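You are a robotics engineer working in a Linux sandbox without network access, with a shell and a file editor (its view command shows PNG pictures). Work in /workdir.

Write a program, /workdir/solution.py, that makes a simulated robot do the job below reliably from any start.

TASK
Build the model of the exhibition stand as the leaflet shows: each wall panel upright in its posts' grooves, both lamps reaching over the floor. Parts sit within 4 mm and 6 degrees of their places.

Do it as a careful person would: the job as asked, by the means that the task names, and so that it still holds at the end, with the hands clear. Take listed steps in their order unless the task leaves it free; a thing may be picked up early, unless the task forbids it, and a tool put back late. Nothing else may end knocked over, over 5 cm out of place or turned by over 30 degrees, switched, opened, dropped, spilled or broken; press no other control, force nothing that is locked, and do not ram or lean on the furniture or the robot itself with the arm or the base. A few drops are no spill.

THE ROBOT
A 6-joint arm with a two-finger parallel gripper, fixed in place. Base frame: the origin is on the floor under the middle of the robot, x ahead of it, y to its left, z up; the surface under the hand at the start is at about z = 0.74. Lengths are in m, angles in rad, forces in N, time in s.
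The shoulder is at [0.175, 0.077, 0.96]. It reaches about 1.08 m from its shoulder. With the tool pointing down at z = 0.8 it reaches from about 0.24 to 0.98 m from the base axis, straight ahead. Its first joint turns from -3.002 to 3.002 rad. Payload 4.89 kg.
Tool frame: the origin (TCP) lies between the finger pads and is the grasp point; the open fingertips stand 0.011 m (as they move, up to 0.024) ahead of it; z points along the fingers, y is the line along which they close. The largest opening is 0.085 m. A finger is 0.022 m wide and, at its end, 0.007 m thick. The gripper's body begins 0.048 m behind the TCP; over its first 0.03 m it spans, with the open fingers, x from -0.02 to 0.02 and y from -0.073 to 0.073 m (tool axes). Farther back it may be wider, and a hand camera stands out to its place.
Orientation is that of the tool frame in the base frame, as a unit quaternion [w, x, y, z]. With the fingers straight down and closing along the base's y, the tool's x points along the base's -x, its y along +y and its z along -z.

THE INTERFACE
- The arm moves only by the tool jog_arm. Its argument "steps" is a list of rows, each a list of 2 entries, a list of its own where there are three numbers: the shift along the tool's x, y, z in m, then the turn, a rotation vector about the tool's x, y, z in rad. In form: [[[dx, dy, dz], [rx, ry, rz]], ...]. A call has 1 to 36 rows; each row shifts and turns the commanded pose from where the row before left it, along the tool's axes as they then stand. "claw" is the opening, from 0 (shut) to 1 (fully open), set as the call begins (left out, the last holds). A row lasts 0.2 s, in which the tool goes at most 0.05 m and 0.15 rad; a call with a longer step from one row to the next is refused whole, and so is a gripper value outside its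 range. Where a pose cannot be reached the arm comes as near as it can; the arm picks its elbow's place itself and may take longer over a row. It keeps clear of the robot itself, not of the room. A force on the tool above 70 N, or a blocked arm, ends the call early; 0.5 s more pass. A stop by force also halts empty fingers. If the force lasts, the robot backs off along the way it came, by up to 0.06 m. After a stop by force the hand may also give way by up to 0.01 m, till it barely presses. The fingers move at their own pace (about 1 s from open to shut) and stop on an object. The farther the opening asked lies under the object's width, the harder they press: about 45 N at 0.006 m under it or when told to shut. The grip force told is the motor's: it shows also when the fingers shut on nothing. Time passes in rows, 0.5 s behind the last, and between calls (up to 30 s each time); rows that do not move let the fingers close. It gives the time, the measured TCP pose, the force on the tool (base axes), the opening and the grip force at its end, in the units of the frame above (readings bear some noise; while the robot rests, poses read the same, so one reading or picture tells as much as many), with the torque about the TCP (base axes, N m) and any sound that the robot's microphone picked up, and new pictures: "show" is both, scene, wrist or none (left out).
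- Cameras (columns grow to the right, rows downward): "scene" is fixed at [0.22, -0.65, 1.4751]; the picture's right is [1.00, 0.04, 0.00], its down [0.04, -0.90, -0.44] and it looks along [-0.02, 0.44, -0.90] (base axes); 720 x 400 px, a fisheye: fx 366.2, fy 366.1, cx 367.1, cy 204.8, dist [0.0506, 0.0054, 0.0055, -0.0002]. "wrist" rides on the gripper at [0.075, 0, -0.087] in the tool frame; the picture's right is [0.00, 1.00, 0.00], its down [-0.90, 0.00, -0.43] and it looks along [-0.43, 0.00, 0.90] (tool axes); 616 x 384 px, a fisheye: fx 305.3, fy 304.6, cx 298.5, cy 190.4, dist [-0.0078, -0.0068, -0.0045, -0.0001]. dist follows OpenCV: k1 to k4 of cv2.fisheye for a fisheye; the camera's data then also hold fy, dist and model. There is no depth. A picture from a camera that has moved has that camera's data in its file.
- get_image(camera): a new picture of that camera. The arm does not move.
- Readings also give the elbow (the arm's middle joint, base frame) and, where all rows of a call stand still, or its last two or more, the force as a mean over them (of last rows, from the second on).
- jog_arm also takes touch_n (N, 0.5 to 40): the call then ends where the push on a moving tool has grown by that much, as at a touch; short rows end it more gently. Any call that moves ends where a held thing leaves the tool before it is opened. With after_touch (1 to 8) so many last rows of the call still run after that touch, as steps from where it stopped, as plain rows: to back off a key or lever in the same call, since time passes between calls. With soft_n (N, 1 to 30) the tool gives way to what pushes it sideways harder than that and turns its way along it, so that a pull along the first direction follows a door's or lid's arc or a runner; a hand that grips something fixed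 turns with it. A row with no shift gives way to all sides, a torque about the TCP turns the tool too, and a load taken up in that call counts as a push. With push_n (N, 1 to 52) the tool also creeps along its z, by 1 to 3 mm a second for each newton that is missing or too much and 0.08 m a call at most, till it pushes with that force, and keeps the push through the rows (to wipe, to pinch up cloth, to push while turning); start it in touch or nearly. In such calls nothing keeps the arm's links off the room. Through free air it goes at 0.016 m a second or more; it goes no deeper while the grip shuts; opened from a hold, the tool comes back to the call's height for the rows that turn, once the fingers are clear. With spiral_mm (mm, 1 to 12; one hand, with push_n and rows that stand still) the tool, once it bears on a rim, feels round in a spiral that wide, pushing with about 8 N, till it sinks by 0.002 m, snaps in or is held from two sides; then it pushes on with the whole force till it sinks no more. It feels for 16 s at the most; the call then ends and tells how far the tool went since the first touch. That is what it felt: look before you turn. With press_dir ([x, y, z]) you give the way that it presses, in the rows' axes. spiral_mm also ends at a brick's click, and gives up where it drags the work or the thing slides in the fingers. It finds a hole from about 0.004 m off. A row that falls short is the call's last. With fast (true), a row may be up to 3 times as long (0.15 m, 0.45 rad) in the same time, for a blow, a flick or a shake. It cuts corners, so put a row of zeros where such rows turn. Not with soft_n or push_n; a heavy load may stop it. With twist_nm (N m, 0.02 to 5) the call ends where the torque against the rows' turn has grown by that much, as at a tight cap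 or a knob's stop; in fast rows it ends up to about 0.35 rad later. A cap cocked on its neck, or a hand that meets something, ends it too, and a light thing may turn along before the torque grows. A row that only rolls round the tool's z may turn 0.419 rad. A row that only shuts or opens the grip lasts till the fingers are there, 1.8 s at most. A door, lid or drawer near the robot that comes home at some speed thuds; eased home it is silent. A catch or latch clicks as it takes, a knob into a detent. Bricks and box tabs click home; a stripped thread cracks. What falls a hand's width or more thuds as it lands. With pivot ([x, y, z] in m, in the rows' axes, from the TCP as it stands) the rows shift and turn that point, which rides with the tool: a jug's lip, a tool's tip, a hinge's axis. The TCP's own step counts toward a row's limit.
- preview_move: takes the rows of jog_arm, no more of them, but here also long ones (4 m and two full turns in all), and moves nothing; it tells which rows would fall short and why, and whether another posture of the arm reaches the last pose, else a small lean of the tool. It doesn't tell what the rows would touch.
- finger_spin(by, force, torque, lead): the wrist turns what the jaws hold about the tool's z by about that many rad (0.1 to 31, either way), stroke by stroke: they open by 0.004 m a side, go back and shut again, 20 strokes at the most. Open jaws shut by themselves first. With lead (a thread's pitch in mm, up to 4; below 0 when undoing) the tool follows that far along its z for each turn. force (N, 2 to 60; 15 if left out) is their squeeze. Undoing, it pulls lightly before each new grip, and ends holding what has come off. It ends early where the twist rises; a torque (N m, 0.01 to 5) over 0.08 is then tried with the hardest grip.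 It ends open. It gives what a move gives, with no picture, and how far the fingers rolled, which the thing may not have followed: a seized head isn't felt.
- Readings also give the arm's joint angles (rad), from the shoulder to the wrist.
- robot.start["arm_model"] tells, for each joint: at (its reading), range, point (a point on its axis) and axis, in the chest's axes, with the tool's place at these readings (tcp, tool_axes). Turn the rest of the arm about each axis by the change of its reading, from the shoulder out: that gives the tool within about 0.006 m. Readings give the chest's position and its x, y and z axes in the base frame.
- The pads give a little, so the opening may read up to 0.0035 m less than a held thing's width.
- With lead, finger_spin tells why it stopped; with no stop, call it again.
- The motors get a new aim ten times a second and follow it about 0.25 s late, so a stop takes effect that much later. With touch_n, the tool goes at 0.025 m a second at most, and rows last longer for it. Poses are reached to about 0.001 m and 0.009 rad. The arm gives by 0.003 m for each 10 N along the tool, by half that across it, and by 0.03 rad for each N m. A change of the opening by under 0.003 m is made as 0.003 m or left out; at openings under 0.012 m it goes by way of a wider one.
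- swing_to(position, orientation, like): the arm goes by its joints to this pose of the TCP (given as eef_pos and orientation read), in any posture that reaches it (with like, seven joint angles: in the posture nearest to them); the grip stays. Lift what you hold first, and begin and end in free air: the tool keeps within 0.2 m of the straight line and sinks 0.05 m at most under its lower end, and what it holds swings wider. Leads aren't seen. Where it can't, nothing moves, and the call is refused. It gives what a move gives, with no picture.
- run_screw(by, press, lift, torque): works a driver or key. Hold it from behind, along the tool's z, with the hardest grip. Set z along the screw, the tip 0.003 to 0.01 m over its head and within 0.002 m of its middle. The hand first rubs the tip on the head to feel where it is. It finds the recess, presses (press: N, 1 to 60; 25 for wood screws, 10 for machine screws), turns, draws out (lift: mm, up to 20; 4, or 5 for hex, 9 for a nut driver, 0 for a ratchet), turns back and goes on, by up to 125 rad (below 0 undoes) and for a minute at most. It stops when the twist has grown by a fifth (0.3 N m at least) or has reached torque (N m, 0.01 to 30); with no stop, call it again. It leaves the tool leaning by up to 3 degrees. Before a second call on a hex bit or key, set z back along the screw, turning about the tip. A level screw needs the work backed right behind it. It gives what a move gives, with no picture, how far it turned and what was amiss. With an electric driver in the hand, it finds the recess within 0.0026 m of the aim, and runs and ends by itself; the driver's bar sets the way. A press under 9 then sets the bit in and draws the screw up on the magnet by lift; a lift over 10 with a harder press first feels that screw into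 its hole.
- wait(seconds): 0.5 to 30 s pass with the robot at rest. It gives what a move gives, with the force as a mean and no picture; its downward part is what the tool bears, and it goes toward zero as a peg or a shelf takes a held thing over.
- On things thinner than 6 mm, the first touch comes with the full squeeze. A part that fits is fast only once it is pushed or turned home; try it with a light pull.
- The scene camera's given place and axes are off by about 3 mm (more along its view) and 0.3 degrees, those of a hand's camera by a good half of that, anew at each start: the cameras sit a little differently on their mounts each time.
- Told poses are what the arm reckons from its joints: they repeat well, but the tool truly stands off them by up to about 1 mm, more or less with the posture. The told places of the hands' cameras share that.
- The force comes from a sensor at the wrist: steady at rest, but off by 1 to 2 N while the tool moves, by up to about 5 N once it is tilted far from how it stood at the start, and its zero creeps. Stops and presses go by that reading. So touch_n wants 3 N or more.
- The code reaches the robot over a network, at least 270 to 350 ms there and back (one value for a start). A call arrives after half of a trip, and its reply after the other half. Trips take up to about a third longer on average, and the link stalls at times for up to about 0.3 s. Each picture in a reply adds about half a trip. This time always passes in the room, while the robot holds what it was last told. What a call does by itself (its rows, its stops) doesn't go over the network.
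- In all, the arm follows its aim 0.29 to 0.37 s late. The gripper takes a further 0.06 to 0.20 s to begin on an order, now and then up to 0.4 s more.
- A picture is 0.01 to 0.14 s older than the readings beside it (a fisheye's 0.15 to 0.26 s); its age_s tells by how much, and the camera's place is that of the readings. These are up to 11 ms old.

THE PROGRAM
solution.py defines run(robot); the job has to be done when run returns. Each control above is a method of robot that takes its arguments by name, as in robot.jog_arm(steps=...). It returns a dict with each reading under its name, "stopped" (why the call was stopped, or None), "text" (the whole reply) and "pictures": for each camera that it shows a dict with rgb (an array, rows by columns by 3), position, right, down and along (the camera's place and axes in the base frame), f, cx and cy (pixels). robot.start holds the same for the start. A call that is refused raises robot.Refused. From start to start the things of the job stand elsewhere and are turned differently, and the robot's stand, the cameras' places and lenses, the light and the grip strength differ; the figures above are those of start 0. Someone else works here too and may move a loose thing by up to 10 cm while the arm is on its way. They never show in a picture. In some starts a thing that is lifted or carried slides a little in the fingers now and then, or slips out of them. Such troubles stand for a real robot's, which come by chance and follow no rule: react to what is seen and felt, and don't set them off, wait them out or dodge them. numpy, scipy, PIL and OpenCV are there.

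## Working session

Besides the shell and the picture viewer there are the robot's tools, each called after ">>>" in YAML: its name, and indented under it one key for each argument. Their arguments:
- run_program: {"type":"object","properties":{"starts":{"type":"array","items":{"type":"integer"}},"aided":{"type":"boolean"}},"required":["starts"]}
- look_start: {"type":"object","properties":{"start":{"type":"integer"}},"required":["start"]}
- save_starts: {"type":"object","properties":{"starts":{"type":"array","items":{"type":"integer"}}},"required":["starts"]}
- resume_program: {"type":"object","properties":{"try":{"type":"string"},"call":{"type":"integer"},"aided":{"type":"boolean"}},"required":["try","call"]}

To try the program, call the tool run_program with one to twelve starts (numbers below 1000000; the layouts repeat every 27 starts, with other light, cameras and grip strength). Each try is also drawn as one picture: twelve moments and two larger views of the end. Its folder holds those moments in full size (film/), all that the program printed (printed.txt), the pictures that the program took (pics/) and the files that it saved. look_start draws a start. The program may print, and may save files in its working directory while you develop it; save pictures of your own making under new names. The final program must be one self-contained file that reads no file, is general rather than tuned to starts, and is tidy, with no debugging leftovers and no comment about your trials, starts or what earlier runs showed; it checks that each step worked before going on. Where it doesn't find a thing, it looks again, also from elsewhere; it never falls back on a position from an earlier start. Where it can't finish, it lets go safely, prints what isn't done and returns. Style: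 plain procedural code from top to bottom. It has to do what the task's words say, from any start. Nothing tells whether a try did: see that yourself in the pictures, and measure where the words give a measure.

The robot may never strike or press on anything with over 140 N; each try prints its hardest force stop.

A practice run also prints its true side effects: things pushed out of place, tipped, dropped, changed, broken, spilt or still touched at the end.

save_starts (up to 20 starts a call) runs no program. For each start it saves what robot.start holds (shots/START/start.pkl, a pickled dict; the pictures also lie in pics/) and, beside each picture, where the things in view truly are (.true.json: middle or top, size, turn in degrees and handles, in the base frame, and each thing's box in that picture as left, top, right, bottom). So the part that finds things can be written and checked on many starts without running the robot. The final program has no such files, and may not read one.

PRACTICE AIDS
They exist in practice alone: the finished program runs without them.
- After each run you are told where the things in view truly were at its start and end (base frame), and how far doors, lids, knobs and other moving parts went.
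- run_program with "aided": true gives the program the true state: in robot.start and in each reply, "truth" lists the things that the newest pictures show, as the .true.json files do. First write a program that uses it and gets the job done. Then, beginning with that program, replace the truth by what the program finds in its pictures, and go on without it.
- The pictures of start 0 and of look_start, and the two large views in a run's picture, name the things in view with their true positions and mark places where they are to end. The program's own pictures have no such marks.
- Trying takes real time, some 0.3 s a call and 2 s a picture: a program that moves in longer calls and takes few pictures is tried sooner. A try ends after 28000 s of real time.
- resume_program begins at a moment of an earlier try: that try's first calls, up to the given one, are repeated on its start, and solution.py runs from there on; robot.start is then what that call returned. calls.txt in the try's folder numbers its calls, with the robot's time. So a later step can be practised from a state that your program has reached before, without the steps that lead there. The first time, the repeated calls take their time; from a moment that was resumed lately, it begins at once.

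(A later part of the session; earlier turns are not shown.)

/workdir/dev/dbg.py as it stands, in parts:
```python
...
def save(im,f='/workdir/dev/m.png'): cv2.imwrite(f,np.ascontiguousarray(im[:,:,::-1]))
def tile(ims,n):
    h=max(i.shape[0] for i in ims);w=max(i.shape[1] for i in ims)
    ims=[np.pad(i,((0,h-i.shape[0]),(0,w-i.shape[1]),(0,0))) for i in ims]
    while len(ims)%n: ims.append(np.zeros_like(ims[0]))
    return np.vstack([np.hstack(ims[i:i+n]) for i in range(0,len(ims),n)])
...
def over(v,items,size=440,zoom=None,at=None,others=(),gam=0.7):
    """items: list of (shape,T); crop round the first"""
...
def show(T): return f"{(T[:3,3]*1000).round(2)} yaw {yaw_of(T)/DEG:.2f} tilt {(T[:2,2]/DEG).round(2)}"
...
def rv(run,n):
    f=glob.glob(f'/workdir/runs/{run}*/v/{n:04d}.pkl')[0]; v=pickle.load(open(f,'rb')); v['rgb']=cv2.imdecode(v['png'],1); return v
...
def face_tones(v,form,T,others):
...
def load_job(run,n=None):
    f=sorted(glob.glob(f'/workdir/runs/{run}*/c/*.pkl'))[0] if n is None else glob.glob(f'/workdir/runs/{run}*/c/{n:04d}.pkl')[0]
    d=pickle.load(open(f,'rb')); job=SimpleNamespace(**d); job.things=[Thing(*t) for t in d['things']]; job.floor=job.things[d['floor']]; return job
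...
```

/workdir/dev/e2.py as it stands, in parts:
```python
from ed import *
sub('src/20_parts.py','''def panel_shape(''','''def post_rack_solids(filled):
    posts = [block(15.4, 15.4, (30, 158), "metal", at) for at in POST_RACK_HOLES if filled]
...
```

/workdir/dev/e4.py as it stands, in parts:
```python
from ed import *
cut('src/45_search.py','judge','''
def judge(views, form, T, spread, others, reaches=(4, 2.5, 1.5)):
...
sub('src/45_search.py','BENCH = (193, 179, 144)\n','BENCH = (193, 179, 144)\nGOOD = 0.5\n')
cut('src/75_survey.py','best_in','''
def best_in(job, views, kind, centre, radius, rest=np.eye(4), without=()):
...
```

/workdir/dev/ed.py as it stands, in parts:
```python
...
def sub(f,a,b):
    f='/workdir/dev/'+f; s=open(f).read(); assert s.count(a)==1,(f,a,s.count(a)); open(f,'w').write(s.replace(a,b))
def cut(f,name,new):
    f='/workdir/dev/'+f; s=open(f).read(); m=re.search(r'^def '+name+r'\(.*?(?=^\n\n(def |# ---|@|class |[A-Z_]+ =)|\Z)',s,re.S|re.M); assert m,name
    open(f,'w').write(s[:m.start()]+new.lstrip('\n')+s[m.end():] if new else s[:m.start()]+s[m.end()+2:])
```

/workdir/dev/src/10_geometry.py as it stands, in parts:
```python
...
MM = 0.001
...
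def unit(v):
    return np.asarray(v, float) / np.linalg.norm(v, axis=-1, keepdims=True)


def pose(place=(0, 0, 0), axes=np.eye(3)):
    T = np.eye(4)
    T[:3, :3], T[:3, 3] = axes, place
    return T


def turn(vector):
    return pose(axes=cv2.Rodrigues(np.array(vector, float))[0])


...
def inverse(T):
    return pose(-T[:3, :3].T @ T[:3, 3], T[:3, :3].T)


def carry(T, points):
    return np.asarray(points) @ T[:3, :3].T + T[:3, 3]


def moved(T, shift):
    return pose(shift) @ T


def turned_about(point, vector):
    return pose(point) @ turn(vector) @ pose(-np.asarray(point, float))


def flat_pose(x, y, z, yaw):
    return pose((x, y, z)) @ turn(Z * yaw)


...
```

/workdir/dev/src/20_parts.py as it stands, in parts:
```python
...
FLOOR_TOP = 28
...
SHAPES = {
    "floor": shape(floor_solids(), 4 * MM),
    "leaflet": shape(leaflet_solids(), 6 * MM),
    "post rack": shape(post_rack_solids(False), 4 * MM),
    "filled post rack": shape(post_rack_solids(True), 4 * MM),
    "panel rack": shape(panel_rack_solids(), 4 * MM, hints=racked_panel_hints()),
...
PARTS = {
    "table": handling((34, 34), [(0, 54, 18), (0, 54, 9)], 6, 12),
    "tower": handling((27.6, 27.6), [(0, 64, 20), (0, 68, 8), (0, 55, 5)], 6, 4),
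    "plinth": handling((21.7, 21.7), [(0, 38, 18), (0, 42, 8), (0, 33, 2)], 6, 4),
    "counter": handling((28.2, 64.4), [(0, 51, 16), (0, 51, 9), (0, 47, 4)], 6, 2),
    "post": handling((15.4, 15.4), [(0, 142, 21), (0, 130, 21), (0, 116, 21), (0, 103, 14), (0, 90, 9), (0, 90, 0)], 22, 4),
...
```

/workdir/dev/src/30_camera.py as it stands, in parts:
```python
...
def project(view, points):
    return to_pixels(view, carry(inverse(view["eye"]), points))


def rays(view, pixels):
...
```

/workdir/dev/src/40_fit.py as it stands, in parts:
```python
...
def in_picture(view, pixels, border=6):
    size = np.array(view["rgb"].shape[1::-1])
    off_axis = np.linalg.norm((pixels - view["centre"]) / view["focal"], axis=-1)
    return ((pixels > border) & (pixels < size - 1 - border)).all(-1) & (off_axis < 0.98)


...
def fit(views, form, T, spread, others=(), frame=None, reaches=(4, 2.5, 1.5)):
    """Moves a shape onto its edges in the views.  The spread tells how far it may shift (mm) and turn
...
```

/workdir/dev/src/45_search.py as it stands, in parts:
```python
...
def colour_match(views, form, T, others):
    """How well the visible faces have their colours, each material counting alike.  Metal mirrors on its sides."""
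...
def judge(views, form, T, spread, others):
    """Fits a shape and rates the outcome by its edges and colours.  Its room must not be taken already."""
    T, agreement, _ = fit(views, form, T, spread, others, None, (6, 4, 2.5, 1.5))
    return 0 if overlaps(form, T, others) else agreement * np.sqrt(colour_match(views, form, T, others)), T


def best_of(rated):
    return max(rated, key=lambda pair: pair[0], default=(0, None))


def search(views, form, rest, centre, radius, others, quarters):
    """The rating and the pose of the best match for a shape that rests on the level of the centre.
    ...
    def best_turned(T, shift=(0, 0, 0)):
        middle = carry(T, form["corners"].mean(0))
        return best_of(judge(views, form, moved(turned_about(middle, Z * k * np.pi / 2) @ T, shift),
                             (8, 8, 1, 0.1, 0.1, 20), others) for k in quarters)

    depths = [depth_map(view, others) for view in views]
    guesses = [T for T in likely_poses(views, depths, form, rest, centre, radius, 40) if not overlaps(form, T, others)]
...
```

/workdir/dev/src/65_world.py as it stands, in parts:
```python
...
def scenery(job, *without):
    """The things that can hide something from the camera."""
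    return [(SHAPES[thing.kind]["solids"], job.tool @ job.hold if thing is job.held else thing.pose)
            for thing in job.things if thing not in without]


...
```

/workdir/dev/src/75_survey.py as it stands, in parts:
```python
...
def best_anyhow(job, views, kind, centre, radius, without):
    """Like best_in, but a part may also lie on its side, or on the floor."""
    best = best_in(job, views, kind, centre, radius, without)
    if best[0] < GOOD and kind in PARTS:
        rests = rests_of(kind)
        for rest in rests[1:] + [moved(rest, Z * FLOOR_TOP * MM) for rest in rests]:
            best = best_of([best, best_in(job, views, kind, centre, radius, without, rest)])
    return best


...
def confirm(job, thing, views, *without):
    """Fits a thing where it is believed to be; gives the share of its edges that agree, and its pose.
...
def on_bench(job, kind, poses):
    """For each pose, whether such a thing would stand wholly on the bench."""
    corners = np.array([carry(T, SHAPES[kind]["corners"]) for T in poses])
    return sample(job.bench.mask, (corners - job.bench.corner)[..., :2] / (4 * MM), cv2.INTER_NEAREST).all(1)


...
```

View /workdir/dev/m.png

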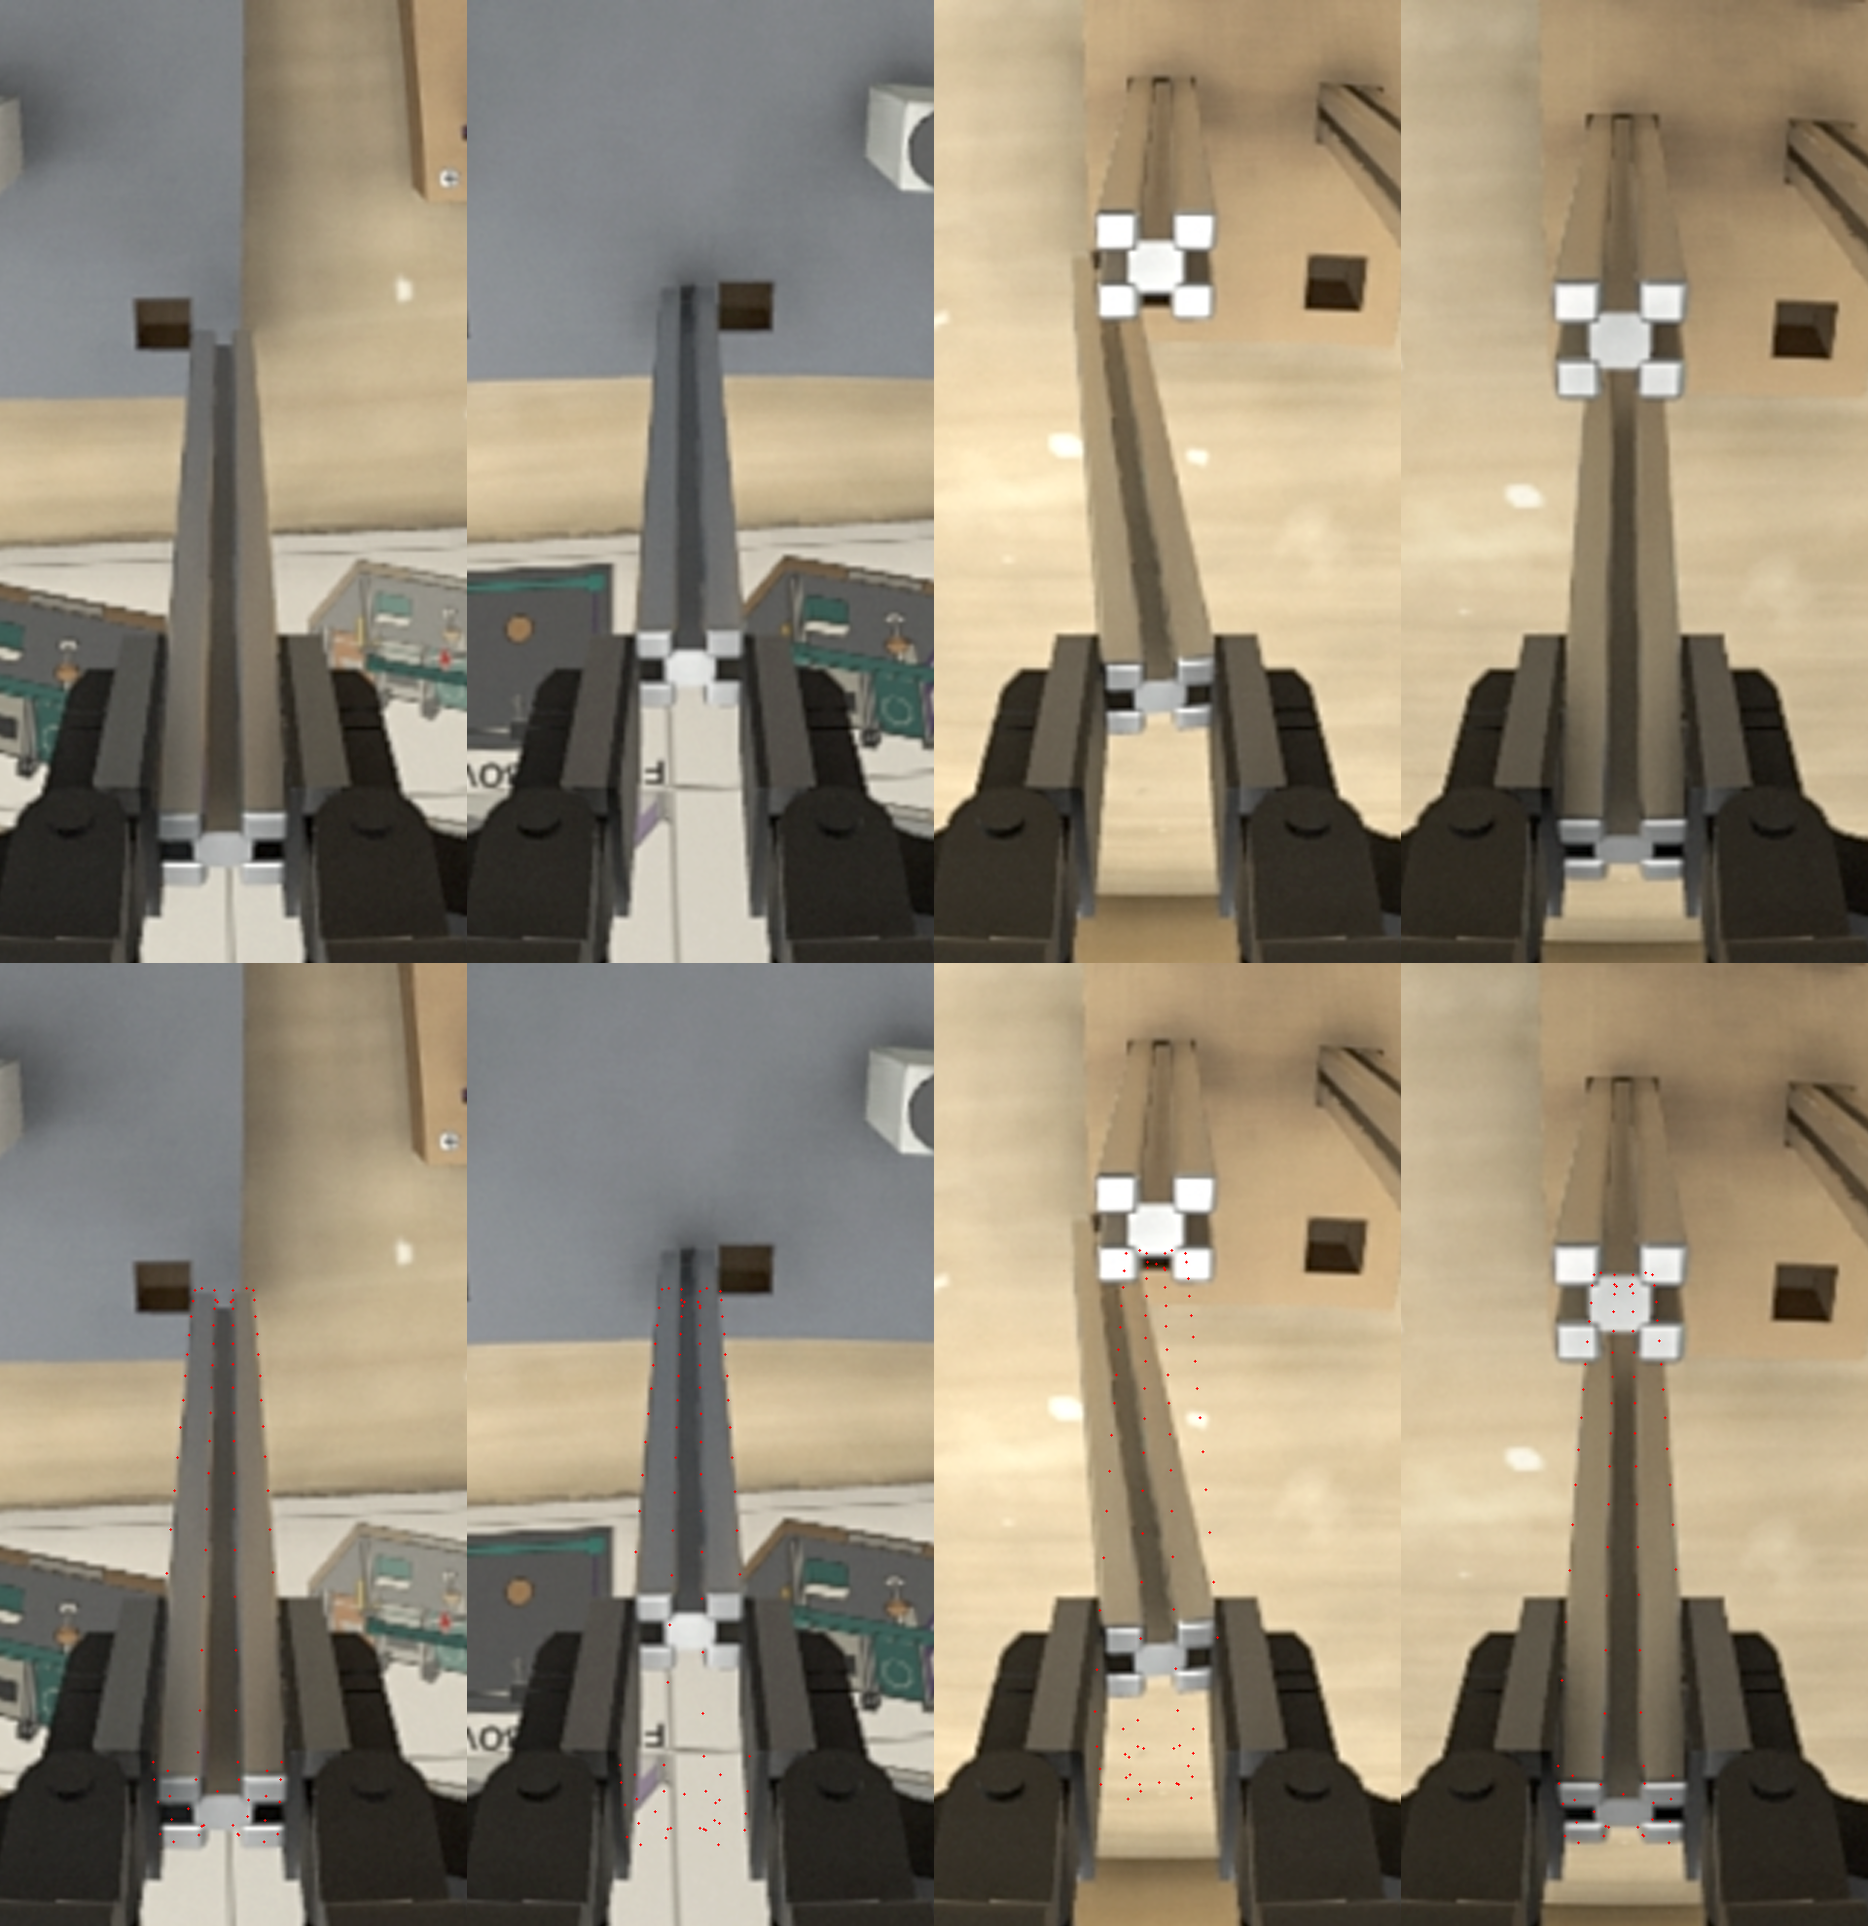

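```bash
cd /workdir/runs; for d in 01[5-9]* 02[0-3]*; do [ -f $d/log.txt ] || continue; n=$(grep -c "took" $d/log.txt); s=$(grep -c "left the tool" $d/log.txt); echo "$d took $n slips $s"; done | awk '$3>0'; python3 - <<'EOF'
import glob,re,numpy as np
for f in sorted(glob.glob('/workdir/runs/0[12][0-9]_*/log.txt')):
    kind=None; first=False
    for l in open(f):
        m=re.search(r'plan (\w+( panel)?)',l)
        if m: kind=m.group(1); first=True
        m=re.search(r'hold ([\d.]+) \[([^\]]*)\] \[([^\]]*)\]',l)
        if m and first:
            first=False
            a=float(m.group(1)); t=np.array(m.group(2).split(),float); r=np.array(m.group(3).split(),float)
            if a<0.5 or abs(t[2])>2.5 or abs(r[1])>2: print(f.split('/')[3],kind,l.strip())
EOF
```

```text
023_start245 took 16 slips 2
023_start259 took 18 slips 0
023_start260 took 19 slips 0
023_start245 tower [169]   hold 0.69 [-1.35  0.59 -2.84] [ 0.2   0.04 -0.01]
023_start245 post [377]   hold 0.47 [3.39 0.73 5.14] [ 0.5   2.5  -0.08]
```

```bash
cd /workdir/runs; ls | tr '\n' ' ' | cut -c1-1500; echo; for d in 01[3-9]* 02[0-2]*; do f=$d/printed.txt; [ -f $f ] || continue; n=$(grep -c "took" $f); s=$(grep -c "left the tool\|slipped" $f); [ $n -gt 0 ] && echo -n "$d $n/$s; "; done; echo; grep -h "hold" 020_start200/printed.txt | head -3; python3 - <<'EOF'
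import glob,re,numpy as np
for f in sorted(glob.glob('/workdir/runs/0[12][0-9]_*/printed.txt')):
    kind=None; first=False
    for l in open(f):
        m=re.search(r'plan (\w+( panel)?)',l)
        if m: kind=m.group(1); first=True
        m=re.search(r'hold ([\d.]+) \[([^\]]*)\] \[([^\]]*)\]',l)
        if m and first:
            first=False
            a=float(m.group(1)); t=np.array(m.group(2).split(),float); r=np.array(m.group(3).split(),float)
            if a<0.5 or abs(t[2])>2.5 or abs(r[1])>2: print(f.split('/')[3],kind,l.strip())
EOF
```

```text
003_start5 004_start0 005_start0 006_start0 007_start10 008_start10 009_start0 010_start0 011_start108 011_start114 011_start124 011_start133 012_start110 012_start112 012_start117 012_start118 012_start121 012_start125 012_start131 012_start132 013_start112 013_start131 014_start0 015_start1 016_start1 017_start1 017_start28 018_start0 019_start0 019_start1 019_start10 020_start200 020_start201 020_start202 020_start203 020_start204 020_start205 020_start207 020_start208 020_start209 021_start205 022_start206 022_start210 022_start211 022_start212 022_start218 022_start219 022_start220 022_start221 022_start222 022_start223 022_start224 022_start225 023_start245 023_start259 023_start260 024_start245 

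015_start1 11/0; 019_start0 7/0; 019_start1 16/0; 019_start10 15/0; 020_start200 3/0; 020_start201 17/0; 020_start202 5/0; 020_start203 15/0; 020_start204 17/0; 020_start207 17/0; 020_start208 17/0; 020_start209 17/0; 
[27]   hold 0.59 [ 0.1   0.42 -0.6 ] [0.   0.1  0.03]
[41]   hold 0.78 [-0.33  0.42  0.38] [-0.13 -0.04  0.05]
[58]   hold 0.8 [0.04 0.4  0.44] [-0.06 -0.21 -0.  ]
```

```bash
cd /workdir/dev; ls /workdir/runs/023_start245/v | tr '\n' ' ' | cut -c 300-900; cat > t52.py <<'EOF'
from dbg import *
V=[rv('023_start245',n) for n in (434,435,436,444)]
print([t for t in V[0]['truth'] if 'post' in t['name'] and t['tilt']>5])
save(tile([v['rgb'] for v in V],2))
EOF
OMP_NUM_THREADS=1 python3 t52.py; grep "^\[43[0-9]\]\|^\[44[0-9]\]\|^\[45[0-9]\]" /workdir/runs/023_start245/log.txt | cut -c1-130
```

```text
84.pkl 0087.pkl 0094.pkl 0102.pkl 0110.pkl 0118.pkl 0126.pkl 0134.pkl 0142.pkl 0150.pkl 0160.pkl 0162.pkl 0169.pkl 0176.pkl 0183.pkl 0189.pkl 0197.pkl 0206.pkl 0212.pkl 0218.pkl 0227.pkl 0235.pkl 0244.pkl 0251.pkl 0257.pkl 0266.pkl 0276.pkl 0277.pkl 0278.pkl 0279.pkl 0281.pkl 0288.pkl 0296.pkl 0302.pkl 0304.pkl 0311.pkl 0317.pkl 0319.pkl 0326.pkl 0334.pkl 0336.pkl 0343.pkl 0351.pkl 0353.pkl 0360.pkl 0368.pkl 0370.pkl 0377.pkl 0380.pkl 0388.pkl 0393.pkl 0398.pkl 0406.pkl 0411.pkl 0418.pkl 0423.pkl 0433.pkl 0434.pkl 0435.pkl 0436.pkl 0437.pkl 0438.pkl 0439.pkl 0440.pkl 0441.pkl 0442.pkl 0443.pkl 
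[{'name': 'grooved post', 'centre': [0.872, 0.548, 0.764], 'size': [0.016, 0.016, 0.154], 'yaw': -45.0, 'tilt': 102, 'foot_top_z': [0.74, 0.787]}]
[433]   confirm post 1 0.31 [1.7  0.02 0.09] [-0.03 -1.33  1.64]
[433] ===== ['post'] held None doubt ['post'] 1330 s
[436]   confirm post 3 0.2 [-0.58 -1.08  0.01] [ 0.04 -1.46  1.73]
[436]   best post 0.08 [785.9 540.8 738.3] yaw 5.7 tilt [ 0. -0.]
[436]   best post 0.24 [826.3 478.  750.3] yaw -37.6 tilt [35.  45.4]
[436]   best post 0.18 [748.6 403.2 764. ] yaw -132.5 tilt [ 0. -0.]
[436]   best post 0.24 [804.5 476.  768.2] yaw -42.9 tilt [39. 42.]
[444]   best post 0.19 [753.  743.  736.7] yaw -17.9 tilt [-0. -0.]
[444]   best post 0.29 [789.  680.6 745.1] yaw -48.6 tilt [43.  37.9]
[444]   best post 0.28 [953.3  25.8 765.9] yaw -41.5 tilt [0. 0.]
[444]   best post 0.25 [804.  475.6 767.8] yaw -43.6 tilt [39.5 41.5]
[444]   TROUBLE in do_next the post is not to be seen
[444] ===== ['post'] held None doubt ['post'] 1415 s
[447]   confirm post 3 0.2 [-0.73 -0.65 -0.36] [ 0.09 -1.44  0.2 ]
[447]   best post 0.07 [793.6 553.7 738.4] yaw -132.6 tilt [-0.  0.]
[447]   best post 0.23 [825.9 478.1 749.8] yaw -37.8 tilt [35.1 45.3]
[447]   best post 0.19 [763.5 444.1 763.7] yaw -146.5 tilt [-0. -0.]
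[447]   best post 0.21 [804.6 476.5 771.8] yaw -42.7 tilt [38.9 42.1]
[455]   best post 0.34 [981.   29.  738.2] yaw -43.6 tilt [0. 0.]
[455]   best post 0.33 [902.2 781.3 744.8] yaw 130.8 tilt [-43.4 -37.4]
[455]   best post 0.19 [934.   47.6 766.1] yaw 19.0 tilt [ 0. -0.]
[455]   best post 0.26 [771.5 663.8 764.4] yaw -49.7 tilt [43.7 37.1]
[455] ===== ['post'] held None doubt [] 1516 s
[456]   plan post 0.9 [ -1.06   0.   144.91] [  0. 160.   0.] 0.033
[457]   confirm post 1 0.08 [-1.84  1.79 -0.35] [ 0.39 -0.31  3.45]
```

View /workdir/dev/m.png

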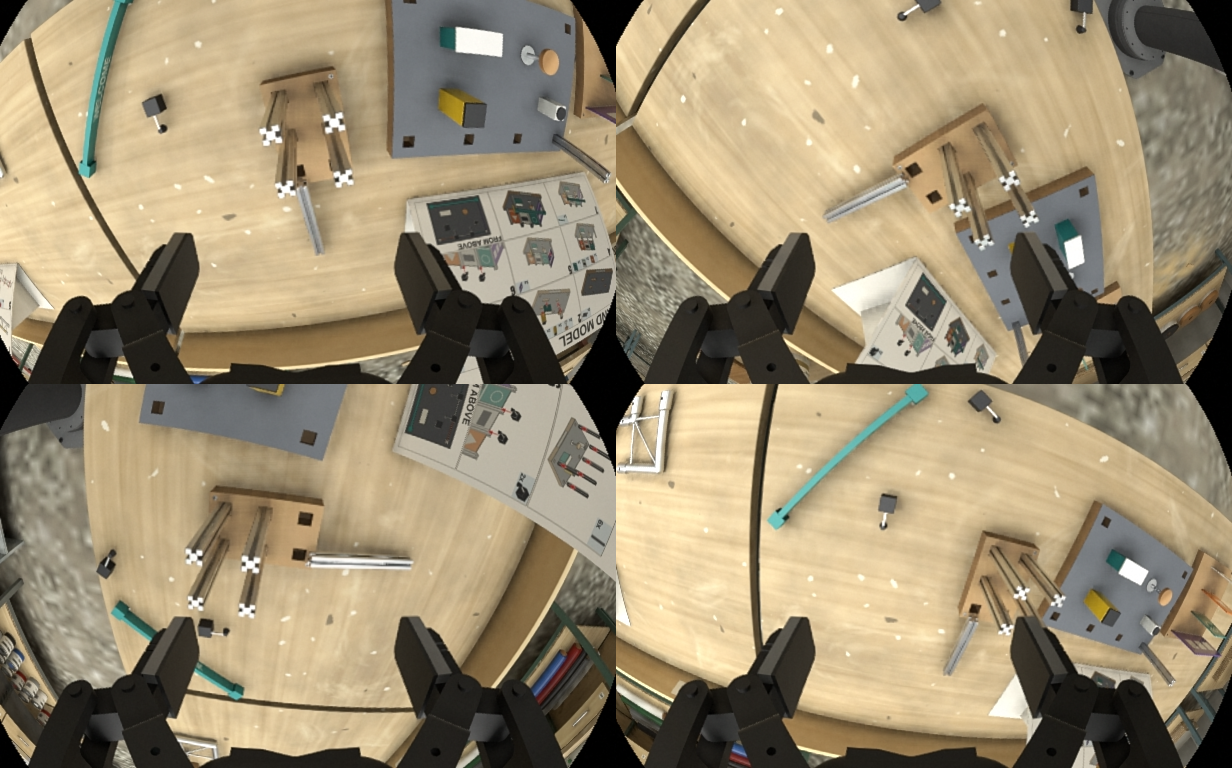

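```bash
cd /workdir/dev; cp -r src src_bak_024; cat ed.py; cat t34.py; sed -n 95,155p src/10_geometry.py
```

```text
import re
def sub(f,a,b):
    f='/workdir/dev/'+f; s=open(f).read(); assert s.count(a)==1,(f,a,s.count(a)); open(f,'w').write(s.replace(a,b))
def cut(f,name,new):
    f='/workdir/dev/'+f; s=open(f).read(); m=re.search(r'^def '+name+r'\(.*?(?=^\n\n(def |# ---|@|class |[A-Z_]+ =)|\Z)',s,re.S|re.M); assert m,name
    open(f,'w').write(s[:m.start()]+new.lstrip('\n')+s[m.end():] if new else s[:m.start()]+s[m.end()+2:])
from dbg import *
import dbg,time
K=float(sys.argv[1]); runs=RUNS[int(sys.argv[2])::int(sys.argv[3])]
last=[]
_b=dbg.best_in
def b(*a,**k):
    r=_b(*a,**k); last.append(r[0]); return r
dbg.best_in=b
for run in runs:
    job,V=survey_job(run); t=time.time()
    if K!=1:
        k=K*job.gain.mean()
        for v in V: v['rgb']=np.clip(v['rgb']*k,0,255).astype(np.uint8)
        job.gain=np.median([bench_gain(v['rgb']) for v in V],axis=0)
        for v in V: v['gain']=job.gain
    o=[]
    for kind in ["leaflet", "post rack", "panel rack"] + LOOSE:
        ok=note(job,V,kind,.3); s=f'{kind[:5]} {last[-1]:.2f}'
        if ok:
            T=[t_ for t_ in job.things if t_.kind==kind][-1].pose; d=[np.linalg.norm((T-u.pose)[:2,3]) for u in job.true if u.kind==kind]
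            if not d or min(d)>.005: s+='?'
        else: s+='!!'
        o.append(s)
    print(run[-3:],*o,round(time.time()-t),flush=True)
    if K==1: pickle.dump(([(t_.kind,t_.pose) for t_ in job.things],job.arm,job.level,job.gain),open(f'cache/world_{int(run.split("start")[1])%27}.pkl','wb'))
def box(xs, ys, zs, colour=None):
    return solid(list(itertools.product(xs, ys, zs)), colour)


def block(width, depth, zs, colour=None, at=(0, 0)):
    return box((at[0] - width / 2, at[0] + width / 2), (at[1] - depth / 2, at[1] + depth / 2), zs, colour)


def ring(diameter, z, at=(0, 0), count=20):
    angles = np.arange(count) * 2 * np.pi / count
    return [(at[0] + diameter / 2 * np.cos(a), at[1] + diameter / 2 * np.sin(a), z) for a in angles]


def disc(diameter, zs, colour, at=(0, 0)):
    return solid(ring(diameter, zs[0], at) + ring(diameter, zs[1], at), colour)


def shape(solids, spacing=2.0 * MM, least=2, hints=()):
    """Solids with points along their edges and on their faces, to compare with pictures.
    Hints are further groups of solids that show in slanted views, by their tops or by their sides."""
    edge_rows, face_rows, colours = [], [], []
    chance = np.random.default_rng(0)
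    for body in solids:
        corners, planes = body["corners"], body["planes"]
        for i, j, a, b in body["edges"]:
            length = np.linalg.norm(corners[j] - corners[i])
            count = int(np.clip(length / spacing, least, 14 + length / (6 * spacing))) if length > 0.3 * MM else 0
            for share in (np.arange(count) + 1) / (count + 1):
                edge_rows.append([corners[i] + share * (corners[j] - corners[i]),
                                  (corners[j] - corners[i]) / length, planes[a, :3], planes[b, :3]])
        for triangle, face in body["triangles"]:
            a, b, c = corners[triangle]
            area = np.linalg.norm(np.cross(b - a, c - a)) / 2
            for mix in chance.dirichlet((1, 1, 1), chance.poisson(area / (1.5 * spacing) ** 2)):
                face_rows.append([mix @ corners[triangle], planes[face, :3]])
                colours.append(body["colour"])
    edges, faces = np.array(edge_rows), np.array(face_rows)
    bare = ~inside(solids, faces[:, 0] + 0.01 * MM * faces[:, 1]) & np.not_equal(colours, None)
    order = chance.permutation(np.flatnonzero(bare))
    corners = np.vstack([body["corners"] for body in solids])
    return {"solids": solids, "edges": edges, "faces": faces[order], "colours": np.array(colours)[order],
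            "low": corners.min(0), "high": corners.max(0), "corners": corners, "hints": [(solids, True), *hints]}


def inside(solids, points):
    return np.any([(points @ body["planes"][:, :3].T + body["planes"][:, 3] < 0).all(1) for body in solids], axis=0)


def distances_to(solids, eye, directions, skin=0.1 * MM):
    """How far each ray from the eye goes until it meets one of the solids."""
    nearest = np.full(len(directions), np.inf)
    for body in solids:
        offset = body["corners"].mean(0) - eye
        radius = np.linalg.norm(body["corners"] - eye - offset, axis=1).max()
        aimed = np.flatnonzero((directions @ offset) ** 2 > offset @ offset - radius ** 2)
        height = body["planes"] @ np.r_[eye, 1] + skin
        slope = directions[aimed] @ body["planes"][:, :3].T + 1e-12
        enter = np.where(slope < 0, -height / slope, 0).max(1)
        leave = np.where(slope > 0, -height / slope, np.inf).min(1)
        nearest[aimed] = np.minimum(nearest[aimed], np.where((enter < leave) & (leave > 0), enter, np.inf))
    return nearest
```

```bash
cd /workdir/dev; cat > e1.py <<'EOF'
from ed import *
cut('src/20_parts.py','rests_of','''
def middle_of(form):
    return (form["low"] + form["high"]) / 2


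def rests_of(kind):
    """The ways in which a part can rest on a level: upright, on one of its sides, or upside down if that shows."""
    corners, rests = SHAPES[kind]["corners"], [np.eye(4)]
    planes = ConvexHull(corners).equations
    middle = np.r_[0, 0, corners[:, 2].max() / 2]
    for way in (Y, X, -X)[:{1: 3, 2: 2}.get(PARTS[kind].turns, 1)] + (Z,) * int(np.ptp(corners) < 0.12):
        down = planes[np.argmin(planes[:, :3] @ way / (planes @ np.r_[middle, 1])), :3]
        T = turn(unit(np.cross(Z, down) + 1e-6 * X) * np.arccos(-down[2])) @ pose(-middle)
        rests.append(moved(T, -Z * carry(T, corners)[:, 2].min()))
    return rests


def leans_of(kind):
    """The ways in which a part can lie with one end on an edge as high as the floor."""
    leans = []
    for rest in rests_of(kind):
        spans = np.ptp(carry(rest, SHAPES[kind]["corners"]), axis=0)
        if spans[:2].max() > max(0.07, spans[2]):
            slope = (Y, X)[spans[:2].argmax()] * np.arcsin(FLOOR_TOP * MM / spans[:2].max())
            leans += [moved(turn(way * slope) @ rest, Z * FLOOR_TOP * MM / 2) for way in (1, -1)]
    return leans
''')
sub('src/45_search.py','''        middle = carry(T, form["corners"].mean(0))
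        return best_of(judge(views, form, moved(turned_about(middle, Z * k * np.pi / 2) @ T, shift),
                             (8, 8, 1, 0.1, 0.1, 20), others) for k in quarters)

''','''        middle = carry(T, middle_of(form))
        return best_of(judge(views, form, moved(turned_about(middle, Z * k * np.pi / 2) @ T, shift), spread, others)
                       for k in quarters)

    spread = (8, 8, 1, 0.1, 0.1, 20) if np.allclose(rest, np.eye(4)) else (8, 8, 4, 4, 4, 20)
''')
sub('src/45_search.py','''    T, agreement, _ = fit(views, form, T, spread, others, None, (6, 4, 2.5, 1.5))''','''    T, agreement, _ = fit(views, form, T, spread, others, pose(carry(T, middle_of(form))), (6, 4, 2.5, 1.5))''')
sub('src/75_survey.py','''    """Like best_in, but a part may also lie on its side, or on the floor."""''','''    """Like best_in, but a part may also lie on its side, on the floor, or aslant."""''')
sub('src/75_survey.py','''for rest in rests[1:] + [moved(rest, Z * FLOOR_TOP * MM) for rest in rests]:''','''for rest in rests[1:] + [moved(rest, Z * FLOOR_TOP * MM) for rest in rests] + leans_of(kind):''')
EOF
python3 e1.py; cat > t53.py <<'EOF'
from dbg import *
import dbg,time
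_b=dbg.best_in
def b(*a,**k):
    t=time.time(); r=_b(*a,**k); print('  ',round(r[0],2),show(r[1]@pose(middle_of(SHAPES[a[2]]))) if r[1] is not None else '',round(time.time()-t)); return r
dbg.best_in=b
for k in PARTS: print(k,len(rests_of(k)),len(leans_of(k)),end='; ')
for c,ns,kind,rad in ((433,(434,435,436),'post',.15),(81,(82,83,84),'tower',.15),(433,range(437,445),'post',.65)):
    job=load_job('023_start245',c); V=[rv('023_start245',n) for n in ns]
    th=[t for t in job.things if t.doubtful][0]
    print(kind,[t['centre'] for t in V[0]['truth'] if kind in t['name'] and t['tilt']>5])
    r,T=best_anyhow(job,V,kind,th.pose[:3,3] if rad<.5 else job.floor.pose[:3,3],rad,[th])
    th.pose=T; print(r,confirm(job,th,V)[0],colour_match(V,SHAPES[kind],T,scenery(job,th)),face_tones(V[0],SHAPES[kind],T,[]))
EOF
OMP_NUM_THREADS=1 python3 t53.py
```

```text
table 3 0; tower 3 2; plinth 3 0; counter 4 0; post 2 2; teal panel 3 4; white panel 3 4; orange panel 3 4; purple panel 3 4; lamp 5 0; beam 3 4; post [[0.872, 0.548, 0.764]]
   0.07 [791.96 547.99 813.24] yaw -1.90 tilt [ 0.03 -0.03] 2
   0.24 [875.34 540.58 750.08] yaw -38.66 tilt [35.82 44.66] 5
   0.19 [748.   403.49 838.5 ] yaw 137.41 tilt [-0.03  0.54] 3
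   0.24 [862.27 537.08 768.23] yaw 137.92 tilt [-39.2  -40.92] 4
   0.43 [871.65 547.08 761.61] yaw 135.63 tilt [-39.4 -39.8] 4
   0.42 [871.65 547.08 761.62] yaw -44.37 tilt [39.4 39.8] 4
0.4312335508981484 0.700374531835206 0.3711282377686092 {np.str_('metal side'): (14, array([-0.2293,  0.0886, -0.0641], dtype=float32)), np.str_('metal top'): (277, array([-0.4043,  0.0154, -0.004 ], dtype=float32))}
tower [[0.67, 0.601, 0.782]]
   0.11 [617.46 583.14 785.41] yaw -53.50 tilt [0.03 0.01] 3
   0.08 [679.57 719.34 736.52] yaw -57.27 tilt [45.53 32.16] 3
   0  0
   0.14 [759.65 759.89 800.55] yaw 43.54 tilt [ -3.56 -28.1 ] 3
   0.44 [669.37 600.94 780.17] yaw -91.47 tilt [57.27 -1.46] 5
   0.07 [659.13 571.77 810.13] yaw 87.75 tilt [ 4.45 -3.28] 3
   0.19 [774.91 724.24 760.79] yaw 134.62 tilt [-33.08 -39.13] 4
   0.05 [700.12 689.77 759.19] yaw -46.38 tilt [34.23 35.32] 3
0.4404739239739847 0.8660194174757282 0.25326701053268585 {np.str_('black side'): (10, array([-0.0726,  0.0992, -0.3978], dtype=float32)), np.str_('black top'): (19, array([-0.0492,  0.1024, -0.3286], dtype=float32)), np.str_('yellow side'): (290, array([-0.2017, -0.0109,  0.0659], dtype=float32)), np.str_('yellow top'): (212, array([ 0.1591, -0.0731,  0.1431], dtype=float32))}
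post [[0.872, 0.548, 0.764]]
   0.18 [754.66 748.98 812.49] yaw -18.30 tilt [-0.02 -0.01] 8
   0.47 [842.27 730.3  741.21] yaw 131.01 tilt [-43.78 -36.74] 13
   0.34 [957.78  28.52 838.43] yaw -42.20 tilt [-1.51  0.63] 8
   0.26 [573.07 891.07 750.07] yaw 40.58 tilt [-37.74  43.1 ] 14
   0.47 [842.51 730.57 741.09] yaw 130.91 tilt [-43.87 -36.62] 17
   0.47 [842.31 730.37 741.15] yaw 130.99 tilt [-43.8  -36.72] 17
0.47460550198331997 0.5306122448979592 0.7988659201455968 {np.str_('metal side'): (14, array([ 0.4023, -0.0163,  0.073 ], dtype=float32)), np.str_('metal top'): (270, array([ 0.0301,  0.005 , -0.019 ], dtype=float32))}
```

```bash
cd /workdir/dev; cat > t54.py <<'EOF'
from dbg import *
job=load_job('023_start245',433); V=[rv('023_start245',n) for n in range(437,445)]
L=[t for t in job.things if t.kind=='leaflet'][0]
print((carry(inverse(L.pose),np.array([.84227,.7303,.7412]))*1e3).round(1), on_bench(job,'tower',[flat_pose(.957,.028,.74,0)]))
ims=[]
for v in V:
    p=project(v,np.array([[.842,.730,.741]]))[0]
    if in_picture(v,p[None])[0]:
        ims.append(over(v,[(SHAPES['leaflet'],L.pose)],size=500,zoom=3,at=carry(inverse(L.pose),np.array([.84227,.7303,.7412]))*1e3))
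save(tile(ims[2:5],3))
EOF
OMP_NUM_THREADS=1 python3 t54.py
```

```text
[203.1 102.5   1.7] [ True]
```

View /workdir/dev/m.png

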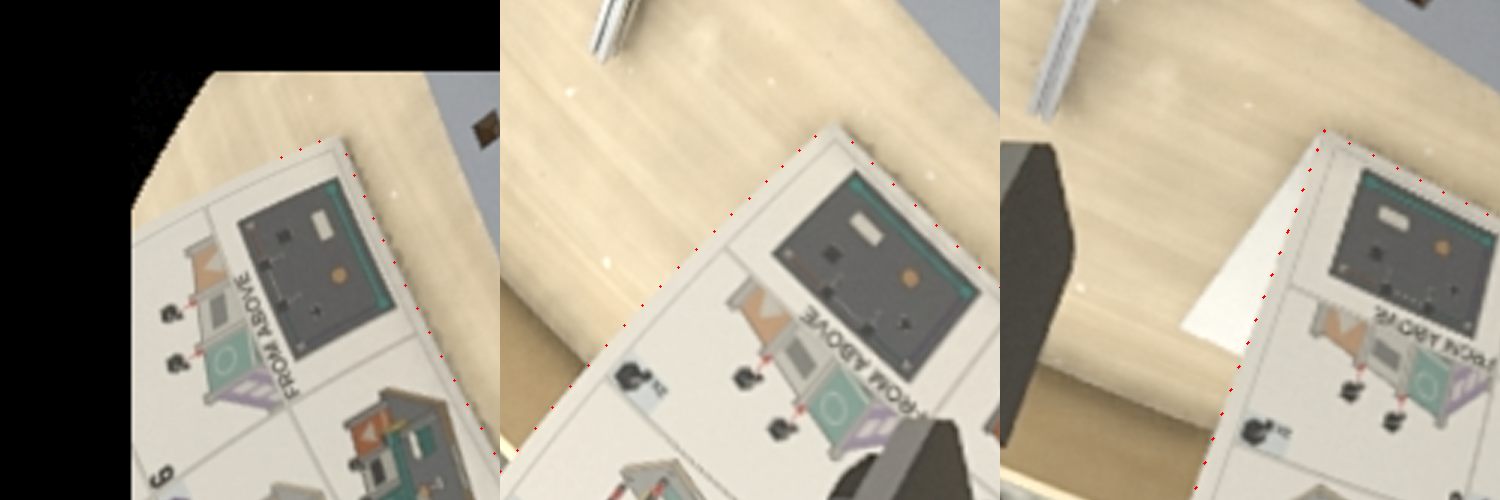

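```bash
cd /workdir/dev; cat > t54.py <<'EOF'
from dbg import *
job=load_job('023_start245',433); V=[rv('023_start245',n) for n in range(437,445)]
L=[t for t in job.things if t.kind=='leaflet'][0]
W=[v for v in V if in_picture(v,project(v,np.array([[.842,.730,.741]])))[0]]
v=W[4]; p=project(v,np.array([[.84227,.7303,.7412]]))[0]+(np.array([180,329])-250)/3
d=rays(v,p[None])[0]; e=v['eye'][:3,3]
for z in (0,.004): print(carry(inverse(L.pose),e+d*(job.level+z-e[2])/d[2])*1e3)
EOF
OMP_NUM_THREADS=1 python3 t54.py
```

```text
[208.6787 194.7228  -0.8733]
[209.8249 190.7385   3.1251]
```

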